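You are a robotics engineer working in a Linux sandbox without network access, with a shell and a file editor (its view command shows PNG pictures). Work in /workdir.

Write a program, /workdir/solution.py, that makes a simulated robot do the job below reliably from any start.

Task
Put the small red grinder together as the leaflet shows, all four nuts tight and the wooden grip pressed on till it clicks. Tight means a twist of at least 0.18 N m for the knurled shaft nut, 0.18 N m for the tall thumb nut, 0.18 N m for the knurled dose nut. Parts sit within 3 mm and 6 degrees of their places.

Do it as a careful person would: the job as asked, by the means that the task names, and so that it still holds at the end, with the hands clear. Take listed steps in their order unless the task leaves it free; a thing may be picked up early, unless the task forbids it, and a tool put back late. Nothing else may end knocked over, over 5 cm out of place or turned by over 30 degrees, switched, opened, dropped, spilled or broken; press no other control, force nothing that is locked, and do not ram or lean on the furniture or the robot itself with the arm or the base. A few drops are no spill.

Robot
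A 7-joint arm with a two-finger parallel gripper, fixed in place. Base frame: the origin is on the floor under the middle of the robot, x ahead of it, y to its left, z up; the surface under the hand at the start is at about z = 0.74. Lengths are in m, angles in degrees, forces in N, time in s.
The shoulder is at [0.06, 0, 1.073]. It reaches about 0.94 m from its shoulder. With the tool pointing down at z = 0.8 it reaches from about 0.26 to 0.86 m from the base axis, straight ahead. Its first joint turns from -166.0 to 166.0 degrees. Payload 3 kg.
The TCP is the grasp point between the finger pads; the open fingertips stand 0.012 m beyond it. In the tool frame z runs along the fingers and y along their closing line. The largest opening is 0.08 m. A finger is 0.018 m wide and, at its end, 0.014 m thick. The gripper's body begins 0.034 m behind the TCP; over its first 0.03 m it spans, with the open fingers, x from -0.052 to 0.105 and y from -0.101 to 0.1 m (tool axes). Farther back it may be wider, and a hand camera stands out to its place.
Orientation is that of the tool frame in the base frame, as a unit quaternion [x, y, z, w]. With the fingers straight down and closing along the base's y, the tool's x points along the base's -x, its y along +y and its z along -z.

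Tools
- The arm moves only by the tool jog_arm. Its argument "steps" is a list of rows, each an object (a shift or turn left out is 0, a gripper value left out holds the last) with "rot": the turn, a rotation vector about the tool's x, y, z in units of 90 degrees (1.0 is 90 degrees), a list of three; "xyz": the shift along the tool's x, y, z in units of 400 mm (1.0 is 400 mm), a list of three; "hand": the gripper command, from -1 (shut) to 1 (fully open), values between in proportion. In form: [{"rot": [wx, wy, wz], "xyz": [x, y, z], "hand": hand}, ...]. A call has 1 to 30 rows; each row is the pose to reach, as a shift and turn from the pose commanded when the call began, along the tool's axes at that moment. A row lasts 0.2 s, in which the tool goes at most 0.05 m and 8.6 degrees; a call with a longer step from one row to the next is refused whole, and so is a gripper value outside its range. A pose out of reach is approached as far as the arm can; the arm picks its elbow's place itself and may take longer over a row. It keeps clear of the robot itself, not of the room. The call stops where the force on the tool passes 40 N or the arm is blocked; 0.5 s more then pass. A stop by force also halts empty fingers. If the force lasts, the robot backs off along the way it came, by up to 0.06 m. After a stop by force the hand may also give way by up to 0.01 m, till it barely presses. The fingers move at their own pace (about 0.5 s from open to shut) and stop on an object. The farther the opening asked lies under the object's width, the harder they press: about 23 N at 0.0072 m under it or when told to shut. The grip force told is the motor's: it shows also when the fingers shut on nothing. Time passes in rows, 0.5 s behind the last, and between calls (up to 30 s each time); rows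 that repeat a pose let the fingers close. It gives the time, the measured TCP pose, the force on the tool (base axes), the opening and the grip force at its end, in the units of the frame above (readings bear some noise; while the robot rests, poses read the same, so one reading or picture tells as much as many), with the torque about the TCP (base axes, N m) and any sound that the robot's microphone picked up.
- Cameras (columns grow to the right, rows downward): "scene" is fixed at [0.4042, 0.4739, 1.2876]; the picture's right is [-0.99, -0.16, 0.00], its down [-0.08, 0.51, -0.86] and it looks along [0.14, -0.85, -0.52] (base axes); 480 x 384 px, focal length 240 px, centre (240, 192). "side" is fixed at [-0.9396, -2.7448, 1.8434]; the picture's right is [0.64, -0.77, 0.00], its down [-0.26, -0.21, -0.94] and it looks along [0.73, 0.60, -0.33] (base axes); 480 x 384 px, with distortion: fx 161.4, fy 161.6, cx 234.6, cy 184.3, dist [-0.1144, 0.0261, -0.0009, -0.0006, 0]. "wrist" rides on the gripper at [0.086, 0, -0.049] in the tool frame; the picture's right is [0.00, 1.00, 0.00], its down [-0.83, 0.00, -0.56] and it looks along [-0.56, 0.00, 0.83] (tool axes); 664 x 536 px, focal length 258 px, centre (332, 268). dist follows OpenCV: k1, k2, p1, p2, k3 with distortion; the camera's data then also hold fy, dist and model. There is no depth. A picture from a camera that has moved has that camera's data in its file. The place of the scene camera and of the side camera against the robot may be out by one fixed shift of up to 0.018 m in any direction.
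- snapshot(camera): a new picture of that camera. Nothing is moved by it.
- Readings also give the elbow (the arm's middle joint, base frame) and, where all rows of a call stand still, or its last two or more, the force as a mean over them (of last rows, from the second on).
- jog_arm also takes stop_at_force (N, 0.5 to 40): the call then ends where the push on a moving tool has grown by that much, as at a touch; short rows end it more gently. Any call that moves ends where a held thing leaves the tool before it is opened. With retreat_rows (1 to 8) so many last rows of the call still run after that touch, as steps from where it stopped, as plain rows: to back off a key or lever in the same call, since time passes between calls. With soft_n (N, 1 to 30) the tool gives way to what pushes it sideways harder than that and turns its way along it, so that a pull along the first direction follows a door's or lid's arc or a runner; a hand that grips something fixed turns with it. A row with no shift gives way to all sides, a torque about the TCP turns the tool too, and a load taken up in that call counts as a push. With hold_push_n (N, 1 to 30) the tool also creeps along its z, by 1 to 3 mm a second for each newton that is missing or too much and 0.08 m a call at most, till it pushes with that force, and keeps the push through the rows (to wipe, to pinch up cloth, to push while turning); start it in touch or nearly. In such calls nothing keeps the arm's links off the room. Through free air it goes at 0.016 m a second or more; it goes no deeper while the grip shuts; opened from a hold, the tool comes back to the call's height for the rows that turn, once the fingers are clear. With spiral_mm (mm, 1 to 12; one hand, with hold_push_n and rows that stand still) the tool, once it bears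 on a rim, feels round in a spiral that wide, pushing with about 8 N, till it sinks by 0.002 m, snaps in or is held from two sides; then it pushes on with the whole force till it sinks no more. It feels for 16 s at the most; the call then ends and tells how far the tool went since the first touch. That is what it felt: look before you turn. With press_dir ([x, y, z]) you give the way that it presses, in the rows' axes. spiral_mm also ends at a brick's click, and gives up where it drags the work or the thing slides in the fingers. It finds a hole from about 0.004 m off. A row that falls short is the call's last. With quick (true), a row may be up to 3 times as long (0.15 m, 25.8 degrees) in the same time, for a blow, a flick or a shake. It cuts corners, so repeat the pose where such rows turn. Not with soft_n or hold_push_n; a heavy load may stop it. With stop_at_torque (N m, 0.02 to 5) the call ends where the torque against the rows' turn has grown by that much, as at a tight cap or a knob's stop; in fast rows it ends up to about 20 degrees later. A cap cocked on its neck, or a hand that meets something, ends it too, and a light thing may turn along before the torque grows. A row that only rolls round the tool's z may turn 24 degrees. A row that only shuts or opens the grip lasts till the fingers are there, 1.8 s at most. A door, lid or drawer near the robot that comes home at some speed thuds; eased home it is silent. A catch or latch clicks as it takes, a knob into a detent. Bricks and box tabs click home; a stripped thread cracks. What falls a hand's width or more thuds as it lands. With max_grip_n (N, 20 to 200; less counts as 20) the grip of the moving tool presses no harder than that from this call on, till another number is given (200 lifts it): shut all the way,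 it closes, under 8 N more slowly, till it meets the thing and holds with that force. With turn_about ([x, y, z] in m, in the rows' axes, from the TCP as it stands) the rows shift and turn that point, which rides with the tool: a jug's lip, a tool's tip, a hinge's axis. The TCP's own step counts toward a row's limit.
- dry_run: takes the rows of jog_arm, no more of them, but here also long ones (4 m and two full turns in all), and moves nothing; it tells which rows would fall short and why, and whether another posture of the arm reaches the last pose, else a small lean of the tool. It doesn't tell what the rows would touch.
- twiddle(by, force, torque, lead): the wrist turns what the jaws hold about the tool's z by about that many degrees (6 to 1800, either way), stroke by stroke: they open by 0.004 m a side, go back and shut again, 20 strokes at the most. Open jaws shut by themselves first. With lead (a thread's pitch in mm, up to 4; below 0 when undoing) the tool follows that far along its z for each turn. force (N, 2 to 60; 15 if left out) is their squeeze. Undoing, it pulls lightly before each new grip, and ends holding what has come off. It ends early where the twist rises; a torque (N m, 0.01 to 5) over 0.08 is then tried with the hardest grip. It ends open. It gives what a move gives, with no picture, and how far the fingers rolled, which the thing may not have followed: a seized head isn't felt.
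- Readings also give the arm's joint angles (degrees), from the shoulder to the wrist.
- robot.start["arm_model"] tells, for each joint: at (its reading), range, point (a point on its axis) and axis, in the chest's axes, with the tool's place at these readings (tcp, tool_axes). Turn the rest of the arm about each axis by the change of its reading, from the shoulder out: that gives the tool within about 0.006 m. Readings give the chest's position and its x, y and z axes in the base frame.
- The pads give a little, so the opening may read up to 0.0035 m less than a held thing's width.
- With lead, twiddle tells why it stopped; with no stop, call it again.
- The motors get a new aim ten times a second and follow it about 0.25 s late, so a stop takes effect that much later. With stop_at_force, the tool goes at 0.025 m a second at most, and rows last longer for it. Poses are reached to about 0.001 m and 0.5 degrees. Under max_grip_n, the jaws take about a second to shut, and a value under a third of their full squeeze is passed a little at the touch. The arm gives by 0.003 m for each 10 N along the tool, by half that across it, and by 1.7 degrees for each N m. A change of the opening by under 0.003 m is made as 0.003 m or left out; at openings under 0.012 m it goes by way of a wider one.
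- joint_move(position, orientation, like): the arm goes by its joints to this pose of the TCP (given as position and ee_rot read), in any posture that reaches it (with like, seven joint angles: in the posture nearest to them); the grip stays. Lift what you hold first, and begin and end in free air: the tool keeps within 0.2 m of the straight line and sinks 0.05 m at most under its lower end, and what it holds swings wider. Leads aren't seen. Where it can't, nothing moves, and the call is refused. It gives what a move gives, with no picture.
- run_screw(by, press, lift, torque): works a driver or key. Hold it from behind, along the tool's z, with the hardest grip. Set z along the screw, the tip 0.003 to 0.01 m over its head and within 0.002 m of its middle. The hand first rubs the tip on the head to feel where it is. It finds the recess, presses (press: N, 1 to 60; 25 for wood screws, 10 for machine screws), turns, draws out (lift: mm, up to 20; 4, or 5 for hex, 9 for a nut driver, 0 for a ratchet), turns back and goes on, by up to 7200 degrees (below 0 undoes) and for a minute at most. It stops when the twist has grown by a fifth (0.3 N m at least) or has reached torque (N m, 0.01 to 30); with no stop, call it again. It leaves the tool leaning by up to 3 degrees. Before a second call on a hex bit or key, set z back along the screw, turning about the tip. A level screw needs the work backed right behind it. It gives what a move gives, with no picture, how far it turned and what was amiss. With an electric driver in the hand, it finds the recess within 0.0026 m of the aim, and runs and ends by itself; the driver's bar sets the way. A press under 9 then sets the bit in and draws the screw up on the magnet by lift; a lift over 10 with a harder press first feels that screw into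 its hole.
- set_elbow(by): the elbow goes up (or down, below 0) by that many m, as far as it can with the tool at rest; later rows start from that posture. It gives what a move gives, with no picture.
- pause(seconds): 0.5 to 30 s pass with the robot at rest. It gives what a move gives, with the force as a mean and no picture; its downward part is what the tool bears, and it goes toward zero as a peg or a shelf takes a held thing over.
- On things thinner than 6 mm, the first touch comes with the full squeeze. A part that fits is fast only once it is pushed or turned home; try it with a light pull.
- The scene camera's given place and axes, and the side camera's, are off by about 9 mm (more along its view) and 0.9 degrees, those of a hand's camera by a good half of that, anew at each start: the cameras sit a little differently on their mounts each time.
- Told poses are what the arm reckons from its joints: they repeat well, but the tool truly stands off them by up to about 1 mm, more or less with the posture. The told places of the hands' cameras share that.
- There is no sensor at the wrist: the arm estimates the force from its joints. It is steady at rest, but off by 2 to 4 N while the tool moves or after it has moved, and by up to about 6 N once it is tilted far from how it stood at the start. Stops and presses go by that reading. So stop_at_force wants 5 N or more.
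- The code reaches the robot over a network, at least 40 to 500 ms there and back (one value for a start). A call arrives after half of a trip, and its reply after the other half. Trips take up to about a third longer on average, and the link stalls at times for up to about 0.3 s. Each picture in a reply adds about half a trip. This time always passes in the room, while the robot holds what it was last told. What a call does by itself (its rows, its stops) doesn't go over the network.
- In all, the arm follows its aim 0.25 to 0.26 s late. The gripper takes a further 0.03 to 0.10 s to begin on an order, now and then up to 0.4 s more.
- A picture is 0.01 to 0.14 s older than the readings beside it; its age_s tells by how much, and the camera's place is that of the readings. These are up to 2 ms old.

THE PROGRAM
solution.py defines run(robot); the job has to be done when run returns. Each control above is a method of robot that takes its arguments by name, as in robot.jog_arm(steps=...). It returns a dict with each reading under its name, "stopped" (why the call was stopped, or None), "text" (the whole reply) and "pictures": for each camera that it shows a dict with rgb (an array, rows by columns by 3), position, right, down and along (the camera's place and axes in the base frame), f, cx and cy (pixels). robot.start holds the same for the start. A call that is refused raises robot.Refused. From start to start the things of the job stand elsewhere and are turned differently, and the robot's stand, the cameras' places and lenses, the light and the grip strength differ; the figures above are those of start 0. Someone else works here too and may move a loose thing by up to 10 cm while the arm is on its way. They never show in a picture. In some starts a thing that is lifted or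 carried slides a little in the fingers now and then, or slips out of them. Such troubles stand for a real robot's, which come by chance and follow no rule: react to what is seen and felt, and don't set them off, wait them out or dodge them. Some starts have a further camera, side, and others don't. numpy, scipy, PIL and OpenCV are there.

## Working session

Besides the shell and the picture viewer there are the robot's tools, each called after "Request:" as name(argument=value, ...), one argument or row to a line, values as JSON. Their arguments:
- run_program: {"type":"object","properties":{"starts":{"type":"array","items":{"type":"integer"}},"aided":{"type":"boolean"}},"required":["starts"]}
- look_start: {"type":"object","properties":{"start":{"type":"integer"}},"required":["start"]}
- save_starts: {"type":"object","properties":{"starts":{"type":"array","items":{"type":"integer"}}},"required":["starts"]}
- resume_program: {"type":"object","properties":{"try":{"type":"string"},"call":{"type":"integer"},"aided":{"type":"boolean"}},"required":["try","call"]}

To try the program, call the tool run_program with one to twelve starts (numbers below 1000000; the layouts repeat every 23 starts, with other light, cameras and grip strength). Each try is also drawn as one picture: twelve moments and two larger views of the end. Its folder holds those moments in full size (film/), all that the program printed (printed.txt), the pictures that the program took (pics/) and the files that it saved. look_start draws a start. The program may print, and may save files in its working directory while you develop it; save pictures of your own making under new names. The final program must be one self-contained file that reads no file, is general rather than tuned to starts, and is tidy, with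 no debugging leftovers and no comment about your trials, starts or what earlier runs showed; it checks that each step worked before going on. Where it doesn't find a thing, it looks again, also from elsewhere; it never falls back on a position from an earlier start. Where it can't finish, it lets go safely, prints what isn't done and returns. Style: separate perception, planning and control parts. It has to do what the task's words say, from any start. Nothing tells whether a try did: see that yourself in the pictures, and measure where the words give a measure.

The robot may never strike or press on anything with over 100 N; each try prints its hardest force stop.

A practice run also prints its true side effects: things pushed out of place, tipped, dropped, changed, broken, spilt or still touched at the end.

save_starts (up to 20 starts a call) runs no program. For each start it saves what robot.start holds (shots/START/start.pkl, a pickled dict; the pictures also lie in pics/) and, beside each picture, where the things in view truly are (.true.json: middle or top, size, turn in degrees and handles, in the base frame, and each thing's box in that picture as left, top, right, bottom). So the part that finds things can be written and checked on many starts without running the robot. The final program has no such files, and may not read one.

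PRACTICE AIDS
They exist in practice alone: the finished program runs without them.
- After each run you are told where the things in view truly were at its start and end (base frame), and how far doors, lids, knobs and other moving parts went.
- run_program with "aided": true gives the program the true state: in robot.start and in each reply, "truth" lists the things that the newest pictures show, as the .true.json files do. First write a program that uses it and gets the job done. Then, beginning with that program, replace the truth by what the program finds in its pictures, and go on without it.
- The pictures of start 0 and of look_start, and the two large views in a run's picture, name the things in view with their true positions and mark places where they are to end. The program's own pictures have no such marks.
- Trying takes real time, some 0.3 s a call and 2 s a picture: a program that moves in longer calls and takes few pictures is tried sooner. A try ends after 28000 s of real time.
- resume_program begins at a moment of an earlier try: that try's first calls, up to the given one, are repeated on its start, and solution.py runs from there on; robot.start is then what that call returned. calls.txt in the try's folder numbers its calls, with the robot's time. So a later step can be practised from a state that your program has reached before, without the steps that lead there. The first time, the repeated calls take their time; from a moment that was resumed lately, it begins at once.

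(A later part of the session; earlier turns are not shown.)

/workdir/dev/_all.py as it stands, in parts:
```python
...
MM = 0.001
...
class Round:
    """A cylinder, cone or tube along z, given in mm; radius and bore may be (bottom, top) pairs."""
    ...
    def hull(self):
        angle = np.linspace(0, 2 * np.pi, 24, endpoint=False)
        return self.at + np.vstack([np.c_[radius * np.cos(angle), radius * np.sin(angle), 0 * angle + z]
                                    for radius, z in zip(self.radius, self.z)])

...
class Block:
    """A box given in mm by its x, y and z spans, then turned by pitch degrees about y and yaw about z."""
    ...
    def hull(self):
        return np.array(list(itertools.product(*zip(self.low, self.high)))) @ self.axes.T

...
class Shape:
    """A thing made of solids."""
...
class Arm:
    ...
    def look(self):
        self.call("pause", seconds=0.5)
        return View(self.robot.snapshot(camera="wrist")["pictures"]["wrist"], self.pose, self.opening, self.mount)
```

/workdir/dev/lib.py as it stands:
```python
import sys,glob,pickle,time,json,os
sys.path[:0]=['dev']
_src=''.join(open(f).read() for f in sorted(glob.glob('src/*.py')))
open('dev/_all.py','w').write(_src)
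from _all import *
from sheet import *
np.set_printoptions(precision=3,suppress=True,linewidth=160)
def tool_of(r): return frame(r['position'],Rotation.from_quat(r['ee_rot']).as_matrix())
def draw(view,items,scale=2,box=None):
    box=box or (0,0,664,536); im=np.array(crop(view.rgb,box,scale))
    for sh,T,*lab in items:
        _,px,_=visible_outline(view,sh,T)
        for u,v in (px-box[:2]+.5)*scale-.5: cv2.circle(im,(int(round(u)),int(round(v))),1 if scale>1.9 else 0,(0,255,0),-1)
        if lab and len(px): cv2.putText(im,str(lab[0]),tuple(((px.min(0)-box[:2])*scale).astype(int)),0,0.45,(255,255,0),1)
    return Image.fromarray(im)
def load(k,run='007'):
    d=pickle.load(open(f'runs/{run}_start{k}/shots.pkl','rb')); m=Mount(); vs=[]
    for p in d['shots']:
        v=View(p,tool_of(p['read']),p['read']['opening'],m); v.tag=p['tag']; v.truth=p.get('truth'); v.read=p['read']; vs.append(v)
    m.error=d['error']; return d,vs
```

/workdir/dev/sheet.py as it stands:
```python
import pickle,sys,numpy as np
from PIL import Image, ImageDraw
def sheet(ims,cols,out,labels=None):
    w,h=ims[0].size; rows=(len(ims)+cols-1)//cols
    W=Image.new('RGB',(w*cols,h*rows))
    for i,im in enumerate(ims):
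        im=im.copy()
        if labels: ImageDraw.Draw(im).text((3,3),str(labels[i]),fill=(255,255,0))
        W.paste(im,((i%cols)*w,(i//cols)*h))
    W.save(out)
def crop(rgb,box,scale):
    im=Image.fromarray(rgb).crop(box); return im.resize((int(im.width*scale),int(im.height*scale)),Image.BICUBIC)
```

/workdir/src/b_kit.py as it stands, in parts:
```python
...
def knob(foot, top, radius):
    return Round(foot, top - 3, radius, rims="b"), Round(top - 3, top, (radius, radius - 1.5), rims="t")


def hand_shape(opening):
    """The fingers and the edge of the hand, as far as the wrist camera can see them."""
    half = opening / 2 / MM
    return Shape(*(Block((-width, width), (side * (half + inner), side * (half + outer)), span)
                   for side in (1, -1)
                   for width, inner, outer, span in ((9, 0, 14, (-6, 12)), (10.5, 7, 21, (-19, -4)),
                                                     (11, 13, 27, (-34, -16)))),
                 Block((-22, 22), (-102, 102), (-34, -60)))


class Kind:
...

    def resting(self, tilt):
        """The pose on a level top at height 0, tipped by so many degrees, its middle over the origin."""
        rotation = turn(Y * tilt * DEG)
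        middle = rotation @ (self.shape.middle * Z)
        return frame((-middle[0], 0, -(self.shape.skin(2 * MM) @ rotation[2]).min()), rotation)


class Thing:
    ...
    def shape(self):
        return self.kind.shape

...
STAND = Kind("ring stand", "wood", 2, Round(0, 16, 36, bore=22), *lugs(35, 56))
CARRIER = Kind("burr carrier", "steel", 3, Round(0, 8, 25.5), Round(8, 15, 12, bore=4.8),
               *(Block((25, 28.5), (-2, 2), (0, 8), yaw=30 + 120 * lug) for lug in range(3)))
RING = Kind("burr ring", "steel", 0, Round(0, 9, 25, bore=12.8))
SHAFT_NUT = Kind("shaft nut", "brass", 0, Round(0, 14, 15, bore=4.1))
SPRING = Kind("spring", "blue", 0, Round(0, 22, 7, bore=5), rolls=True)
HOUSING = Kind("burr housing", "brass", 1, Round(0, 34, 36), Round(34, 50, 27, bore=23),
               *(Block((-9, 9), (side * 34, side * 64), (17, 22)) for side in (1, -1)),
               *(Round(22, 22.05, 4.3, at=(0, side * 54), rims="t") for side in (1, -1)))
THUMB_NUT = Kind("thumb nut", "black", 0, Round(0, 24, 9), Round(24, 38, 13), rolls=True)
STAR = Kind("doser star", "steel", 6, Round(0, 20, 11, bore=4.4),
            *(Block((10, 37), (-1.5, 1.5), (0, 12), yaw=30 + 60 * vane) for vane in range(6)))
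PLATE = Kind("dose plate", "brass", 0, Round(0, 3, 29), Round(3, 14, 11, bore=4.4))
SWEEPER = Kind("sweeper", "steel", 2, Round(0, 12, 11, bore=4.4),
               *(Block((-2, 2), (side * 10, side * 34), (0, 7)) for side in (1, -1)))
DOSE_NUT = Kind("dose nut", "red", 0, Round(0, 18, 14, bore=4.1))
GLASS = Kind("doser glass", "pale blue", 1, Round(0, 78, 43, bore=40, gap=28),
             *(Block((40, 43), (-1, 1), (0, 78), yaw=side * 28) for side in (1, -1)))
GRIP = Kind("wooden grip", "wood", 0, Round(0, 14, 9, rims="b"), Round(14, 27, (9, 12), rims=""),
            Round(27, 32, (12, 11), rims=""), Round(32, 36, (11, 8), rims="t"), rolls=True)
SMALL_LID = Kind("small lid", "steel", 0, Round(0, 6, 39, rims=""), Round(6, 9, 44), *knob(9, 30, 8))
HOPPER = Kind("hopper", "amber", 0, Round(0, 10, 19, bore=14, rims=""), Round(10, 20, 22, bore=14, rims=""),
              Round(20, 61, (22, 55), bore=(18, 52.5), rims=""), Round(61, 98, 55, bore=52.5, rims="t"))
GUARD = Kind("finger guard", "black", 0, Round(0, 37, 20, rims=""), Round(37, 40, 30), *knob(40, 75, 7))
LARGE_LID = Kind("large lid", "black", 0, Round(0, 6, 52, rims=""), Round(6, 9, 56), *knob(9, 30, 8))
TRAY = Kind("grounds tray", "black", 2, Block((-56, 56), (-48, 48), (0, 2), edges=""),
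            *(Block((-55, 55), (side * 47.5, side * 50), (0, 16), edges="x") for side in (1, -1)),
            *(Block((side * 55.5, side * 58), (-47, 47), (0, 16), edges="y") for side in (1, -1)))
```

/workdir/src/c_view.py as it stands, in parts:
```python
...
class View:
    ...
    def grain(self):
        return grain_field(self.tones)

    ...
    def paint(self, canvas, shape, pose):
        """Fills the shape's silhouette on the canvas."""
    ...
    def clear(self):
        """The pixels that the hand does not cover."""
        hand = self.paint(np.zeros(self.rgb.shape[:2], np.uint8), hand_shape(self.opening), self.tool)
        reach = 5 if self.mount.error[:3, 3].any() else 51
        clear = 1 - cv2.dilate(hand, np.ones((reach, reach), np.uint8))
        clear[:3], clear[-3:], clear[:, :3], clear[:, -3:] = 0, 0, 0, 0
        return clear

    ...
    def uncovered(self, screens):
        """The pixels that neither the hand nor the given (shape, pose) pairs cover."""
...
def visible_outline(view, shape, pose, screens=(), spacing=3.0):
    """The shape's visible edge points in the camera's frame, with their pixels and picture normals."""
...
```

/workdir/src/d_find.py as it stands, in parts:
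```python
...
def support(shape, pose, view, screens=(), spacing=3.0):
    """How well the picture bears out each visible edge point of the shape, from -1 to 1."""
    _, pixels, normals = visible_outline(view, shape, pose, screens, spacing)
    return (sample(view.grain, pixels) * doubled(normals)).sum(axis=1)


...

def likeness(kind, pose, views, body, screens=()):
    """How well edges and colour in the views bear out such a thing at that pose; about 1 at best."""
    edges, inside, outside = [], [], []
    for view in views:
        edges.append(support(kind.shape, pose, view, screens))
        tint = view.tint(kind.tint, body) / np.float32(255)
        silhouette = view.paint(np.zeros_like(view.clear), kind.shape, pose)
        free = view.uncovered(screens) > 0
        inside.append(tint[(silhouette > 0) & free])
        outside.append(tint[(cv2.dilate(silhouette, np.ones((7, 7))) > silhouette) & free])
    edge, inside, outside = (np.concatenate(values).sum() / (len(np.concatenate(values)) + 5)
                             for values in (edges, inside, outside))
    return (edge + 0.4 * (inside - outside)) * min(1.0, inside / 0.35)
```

```bash
cd /workdir && python3 - <<'EOF'
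s=open('src/d_find.py').read()
a=s.index('def likeness')
s=s[:a]+'''def likeness(kind, pose, views, body, screens=()):
    """How well edges, colour and texture in the views bear out such a thing at that pose; about 1 at best."""
    edges, inside, outside, texture = [], [], [], []
    for view in views:
        edges.append(support(kind.shape, pose, view, screens))
        tint = view.tint(kind.tint, body) / np.float32(255)
        silhouette = view.paint(np.zeros_like(view.clear), kind.shape, pose)
        free = view.uncovered(screens) > 0
        inside.append(tint[(silhouette > 0) & free])
        outside.append(tint[(cv2.dilate(silhouette, np.ones((7, 7))) > silhouette) & free])
        lines = np.zeros_like(silhouette)
        lines[tuple(np.round(visible_outline(view, kind.shape, pose, (), 1.0)[1]).astype(int).T[::-1])] = 1
        texture.append(np.linalg.norm(view.grain[(silhouette > cv2.dilate(lines, np.ones((3, 3)))) & free], axis=1))
    edge, inside, outside, texture = (np.concatenate(values).sum() / (len(np.concatenate(values)) + 5)
                                      for values in (edges, inside, outside, texture))
    score = edge * (1 + 0.5 * (inside - outside)) * min(1.0, inside / 0.45)
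    return score * np.interp(texture, *kind.texture)
'''
open('src/d_find.py','w').write(s)

s=open('src/b_kit.py').read()
a=s.index('def hand_shape'); b=s.index('    def resting')
s=s[:a]+'''def finger_blocks(inner, outer):
    """The room that the fingers sweep between two openings."""
    return [Block((-width, width), (side * (inner / 2 / MM + near), side * (outer / 2 / MM + far)), span)
            for side in (1, -1) for width, near, far, span in
            ((9, 0, 14, (-6, 12)), (10.5, 7, 21, (-19, -4)), (11, 13, 27, (-34, -16)))]


HAND = Shape(Block((-22, 22), (-102, 102), (-34, -60)), Block((-31, 31), (-103, 103), (-55, -105)),
             Block((-52, -22), (-19, 19), (-34, -80)),
             Block((82, 108), (-24, 24), (-33, 1), pitch=56.3 - 20.6), Block((31, 92), (-24, 24), (-66, -100)),
             Round(-170, -105, 46), Block((-30, 30), (-92, 0), (-105, -152)))


class Hold:
    """A stretch of a thing that the fingers can pinch, in mm.

    The pads' middle goes to one of the heights, the first by choice, and the fingers stay above the floor.
    Places lie off the axis, on a wall; turns is the number of ways round the axis that are tried.
    """

    def __init__(self, width, span, heights, floor=-99, places=((0, 0),), turns=36, cost=0.0):
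        self.width = width * MM
        self.span = np.array(span) * MM
        self.heights = np.array(heights) * MM
        self.floor = floor * MM
        self.places = np.array(places) * MM
        self.turns = turns
        self.cost = cost


def wall(radius):
    return (0, radius), (0, -radius)


class Kind:
    """A kind of thing on the table.

    It has a drawing, a colour, and looks the same so many times in a turn (folds; 0 if it is round).
    texture weighs a match by how busy its faces look. A thing that rolls may lie or stand on its head.
    """

    def __init__(self, name, tint, folds, *solids, holds=(), rolls=False, texture=((0, 1), (1, 1))):
        self.name = name
        self.tint = tint
        self.folds = folds
        self.shape = Shape(*solids)
        self.holds = holds
        self.rolls = rolls
        self.texture = texture

'''+s[b:]
a=s.index('CARRIER = Kind')
s=s[:a]+'''CARRIER = Kind("burr carrier", "steel", 3, Round(0, 8, 25.5), Round(8, 15, 12, bore=4.8),
               *(Block((25, 28.5), (-2, 2), (0, 8), yaw=30 + 120 * lug) for lug in range(3)),
               holds=[Hold(24, (8, 15), [17], floor=8)], texture=((0.5, 0.75), (1.15, 0.5)))
RING = Kind("burr ring", "steel", 0, Round(0, 9, 25, bore=12.8),
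            holds=[Hold(50, (0, 9), [9, 12.5], floor=0)], texture=((0.45, 0.65), (0.4, 1.4)))
SHAFT_NUT = Kind("shaft nut", "brass", 0, Round(0, 14, 15, bore=4.1), holds=[Hold(30, (0, 14), [10, 16], floor=0)])
SPRING = Kind("spring", "blue", 0, Round(0, 22, 7, bore=5), holds=[Hold(14, (0, 22), [14, 19, 24])], rolls=True)
HOUSING = Kind("burr housing", "brass", 1, Round(0, 34, 36), Round(34, 50, 27, bore=23),
               *(Block((-9, 9), (side * 34, side * 64), (17, 22)) for side in (1, -1)),
               *(Round(22, 22.05, 4.3, at=(0, side * 54), rims="t") for side in (1, -1)),
               holds=[Hold(54, (34, 50), [44, 50], floor=34)])
THUMB_NUT = Kind("thumb nut", "black", 0, Round(0, 24, 9), Round(24, 38, 13), rolls=True,
                 holds=[Hold(26, (24, 38), [31, 36]), Hold(18, (0, 24), [10, 5], cost=1.5)])
STAR = Kind("doser star", "steel", 6, Round(0, 20, 11, bore=4.4),
            *(Block((10, 37), (-1.5, 1.5), (0, 12), yaw=30 + 60 * vane) for vane in range(6)),
            holds=[Hold(22, (12, 20), [21.5], floor=12)])
PLATE = Kind("dose plate", "brass", 0, Round(0, 3, 29), Round(3, 14, 11, bore=4.4),
             holds=[Hold(22, (3, 14), [13, 17], floor=3)])
SWEEPER = Kind("sweeper", "steel", 2, Round(0, 12, 11, bore=4.4),
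               *(Block((-2, 2), (side * 10, side * 34), (0, 7)) for side in (1, -1)),
               holds=[Hold(22, (0, 12), [10, 15], floor=0)])
DOSE_NUT = Kind("dose nut", "red", 0, Round(0, 18, 14, bore=4.1), holds=[Hold(28, (0, 18), [12, 19], floor=0)])
GLASS = Kind("doser glass", "pale blue", 1, Round(0, 78, 43, bore=40, gap=28),
             *(Block((40, 43), (-1, 1), (0, 78), yaw=side * 28) for side in (1, -1)),
             holds=[Hold(4, (0, 78), [68, 73], places=wall(41))])
GRIP = Kind("wooden grip", "wood", 0, Round(0, 14, 9, rims="b"), Round(14, 27, (9, 12), rims=""),
            Round(27, 32, (12, 11), rims=""), Round(32, 36, (11, 8), rims="t"), rolls=True,
            holds=[Hold(24, (22, 33), [27, 31]), Hold(18, (0, 14), [5, 1], cost=1.5)])
SMALL_LID = Kind("small lid", "steel", 0, Round(0, 6, 39, rims=""), Round(6, 9, 44), *knob(9, 30, 8),
                 holds=[Hold(16, (9, 28), [20, 26], floor=9)])
HOPPER = Kind("hopper", "amber", 0, Round(0, 10, 19, bore=14, rims=""), Round(10, 20, 22, bore=14, rims=""),
              Round(20, 61, (22, 55), bore=(18, 52.5), rims=""), Round(61, 98, 55, bore=52.5, rims="t"),
              holds=[Hold(3.3, (61, 98), [88, 93], places=wall(53.4))])
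GUARD = Kind("finger guard", "black", 0, Round(0, 37, 20, rims=""), Round(37, 40, 30), *knob(40, 75, 7),
             holds=[Hold(14, (40, 73), [64, 71], floor=40)])
LARGE_LID = Kind("large lid", "black", 0, Round(0, 6, 51, rims=""), Round(6, 9, 56), *knob(9, 30, 8),
                 holds=[Hold(16, (9, 28), [20, 26], floor=9)])
TRAY = Kind("grounds tray", "black", 2, Block((-56, 56), (-48, 48), (0, 2), edges=""),
            *(Block((-55, 55), (side * 47.5, side * 50), (0, 16), edges="x") for side in (1, -1)),
            *(Block((side * 55.5, side * 58), (-47, 47), (0, 16), edges="y") for side in (1, -1)),
            holds=[Hold(2.5, (2, 16), [12.5], floor=3, turns=2, cost=0.02 * (40 - abs(along)),
                        places=((along, 48.7), (along, -48.7))) for along in (-40, -25, 0, 25, 40)])
'''
s=s.replace('Block((82, 108), (-24, 24), (-33, 1), pitch=56.3 - 20.6)','Block((24, 52), (-24, 24), (-121, -95), pitch=-34.5)')
open('src/b_kit.py','w').write(s)
s=open('src/c_view.py').read()
s=s.replace('''        hand = self.paint(np.zeros(self.rgb.shape[:2], np.uint8), hand_shape(self.opening), self.tool)
''','''        in_sight = Shape(HAND.solids[0], *finger_blocks(self.opening, self.opening))
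        hand = self.paint(np.zeros(self.rgb.shape[:2], np.uint8), in_sight, self.tool)
''')
open('src/c_view.py','w').write(s)
EOF
cat > dev/t.py <<'EOF'
from lib import *
print(np.unique(np.round(HAND.solids[3].hull()[:,[0,2]]*1000),axis=0))
s=pickle.load(open('shots/3/start.pkl','rb')); print(s['arm_model'])
EOF
python3 dev/t.py
```

```text
[[ 74. -65.]
 [ 88. -86.]
 [ 97. -49.]
 [111. -70.]]
{'at': [-1.2, -13.19, -0.93, 115.98, -0.3, 77.26, -1.99], 'range': [[-164.0, 164.0], [-99.0, 99.0], [-164.0, 164.0], [6.0, 174.0], [-164.0, 164.0], [-33.0, 179.0], [-209.0, 119.0]], 'point': [[0.06, 0.0, 0.0], [0.06, 0.0, 0.0], [-0.0121, 0.0015, 0.3077], [0.0682, -0.0015, 0.3265], [0.4607, -0.0159, 0.3219], [0.4607, -0.0159, 0.3219], [0.5485, -0.0192, 0.2148]], 'axis': [[0.0, 0.0, 1.0], [0.0209, 0.9998, 0.0], [-0.2281, 0.0048, 0.9736], [0.0367, 0.9993, 0.0037], [0.9745, -0.035, -0.2215], [0.0356, 0.9994, -0.0014], [-0.001, -0.0014, -1.0]], 'slides': [False, False, False, False, False, False, False], 'tcp': [0.5484, -0.0193, 0.1148], 'tool_axes': [[-1.0, 0.0008, 0.001], [0.0008, 1.0, -0.0014], [-0.001, -0.0014, -1.0]]}
```

```bash
cd /workdir && ls -la . src dev && wc -l src/* dev/*.py
```

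```text
.:
total 76
drwxr-xr-x  9 agent agent  4096 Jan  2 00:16 .
drwxr-xr-x 22 root  root   4096 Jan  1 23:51 ..
drwxr-xr-x  2 agent agent  4096 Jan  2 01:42 dev
drwxr-xr-x  2 agent agent  4096 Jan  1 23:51 pics
drwxr-xr-x 19 agent agent  4096 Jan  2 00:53 runs
drwxr-xr-x 14 agent agent  4096 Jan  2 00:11 shots
-rw-r--r--  1 agent agent 31558 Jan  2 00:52 solution.py
drwxr-xr-x  2 agent agent  4096 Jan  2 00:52 src
drwxr-xr-x  3 agent agent  4096 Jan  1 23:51 start0
drwxr-xr-x  2 agent agent  4096 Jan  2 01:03 v

dev:
total 256
drwxr-xr-x 2 agent agent  4096 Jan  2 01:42 .
drwxr-xr-x 9 agent agent  4096 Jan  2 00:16 ..
-rw-r--r-- 1 agent agent 47561 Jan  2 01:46 _all.py
-rw-r--r-- 1 agent agent  2742 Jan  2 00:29 arm0.py
-rw-r--r-- 1 agent agent  2315 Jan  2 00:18 ba.py
-rw-r--r-- 1 agent agent  1411 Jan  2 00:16 base.py
-rw-r--r-- 1 agent agent  2345 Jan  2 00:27 body0.pkl
-rw-r--r-- 1 agent agent   248 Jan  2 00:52 build.py
-rw-r--r-- 1 agent agent  3856 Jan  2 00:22 dims.py
-rw-r--r-- 1 agent agent  1834 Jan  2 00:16 e1.py
-rw-r--r-- 1 agent agent  2554 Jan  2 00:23 e2.py
-rw-r--r-- 1 agent agent  1797 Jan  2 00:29 e3.py
-rw-r--r-- 1 agent agent  2362 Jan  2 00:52 e4.py
-rw-r--r-- 1 agent agent  1877 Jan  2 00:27 fit_body.py
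-rw-r--r-- 1 agent agent   851 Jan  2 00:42 fit_fing.py
-rw-r--r-- 1 agent agent  1503 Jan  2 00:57 fit_fix.py
-rw-r--r-- 1 agent agent  3305 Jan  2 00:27 fit_parts.py
-rw-r--r-- 1 agent agent  4306 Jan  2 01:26 found0.pkl
-rw-r--r-- 1 agent agent  4306 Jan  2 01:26 found1.pkl
-rw-r--r-- 1 agent agent  4306 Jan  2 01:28 found10.pkl
-rw-r--r-- 1 agent agent  4306 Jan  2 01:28 found11.pkl
-rw-r--r-- 1 agent agent  4306 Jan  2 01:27 found2.pkl
-rw-r--r-- 1 agent agent  4306 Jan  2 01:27 found3.pkl
-rw-r--r-- 1 agent agent  4306 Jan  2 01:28 found4.pkl
-rw-r--r-- 1 agent agent  4306 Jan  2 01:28 found5.pkl
-rw-r--r-- 1 agent agent  4306 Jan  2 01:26 found6.pkl
-rw-r--r-- 1 agent agent  4306 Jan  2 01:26 found7.pkl
-rw-r--r-- 1 agent agent  4306 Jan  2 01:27 found8.pkl
-rw-r--r-- 1 agent agent  4306 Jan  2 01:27 found9.pkl
-rw-r--r-- 1 agent agent  1103 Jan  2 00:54 lib.py
-rw-r--r-- 1 agent agent   524 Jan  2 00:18 sheet.py
-rw-r--r-- 1 agent agent   158 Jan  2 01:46 t.py
-rw-r--r-- 1 agent agent   376 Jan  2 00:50 t_body.py
-rw-r--r-- 1 agent agent   614 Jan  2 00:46 t_chain.py
-rw-r--r-- 1 agent agent  1894 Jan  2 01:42 t_comp.py
-rw-r--r-- 1 agent agent   847 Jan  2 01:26 t_false.py
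-rw-r--r-- 1 agent agent  1142 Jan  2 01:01 t_find.py
-rw-r--r-- 1 agent agent   592 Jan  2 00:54 t_ortho.py
-rw-r--r-- 1 agent agent   323 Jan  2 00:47 t_sheet.py
-rw-r--r-- 1 agent agent  2692 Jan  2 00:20 tri.py
-rw-r--r-- 1 agent agent   814 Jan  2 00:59 truth.py

src:
total 68
drwxr-xr-x 2 agent agent  4096 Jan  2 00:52 .
drwxr-xr-x 9 agent agent  4096 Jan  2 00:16 ..
-rw-r--r-- 1 agent agent  9905 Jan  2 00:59 a_geometry.py
-rw-r--r-- 1 agent agent  8852 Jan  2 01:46 b_kit.py
-rw-r--r-- 1 agent agent  9883 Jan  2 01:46 c_view.py
-rw-r--r-- 1 agent agent 12549 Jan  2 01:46 d_find.py
-rw-r--r-- 1 agent agent  3695 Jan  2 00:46 e_chain.py
-rw-r--r-- 1 agent agent  2677 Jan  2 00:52 g_arm.py
   240 src/a_geometry.py
   163 src/b_kit.py
   207 src/c_view.py
   230 src/d_find.py
    64 src/e_chain.py
    68 src/g_arm.py
   972 dev/_all.py
    41 dev/arm0.py
    47 dev/ba.py
    28 dev/base.py
     5 dev/build.py
    72 dev/dims.py
    29 dev/e1.py
    35 dev/e2.py
    29 dev/e3.py
    41 dev/e4.py
    23 dev/fit_body.py
    12 dev/fit_fing.py
    22 dev/fit_fix.py
    29 dev/fit_parts.py
    20 dev/lib.py
    12 dev/sheet.py
     3 dev/t.py
     9 dev/t_body.py
     8 dev/t_chain.py
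    25 dev/t_comp.py
    13 dev/t_false.py
    15 dev/t_find.py
    12 dev/t_ortho.py
     8 dev/t_sheet.py
    37 dev/tri.py
    11 dev/truth.py
  2530 total
```

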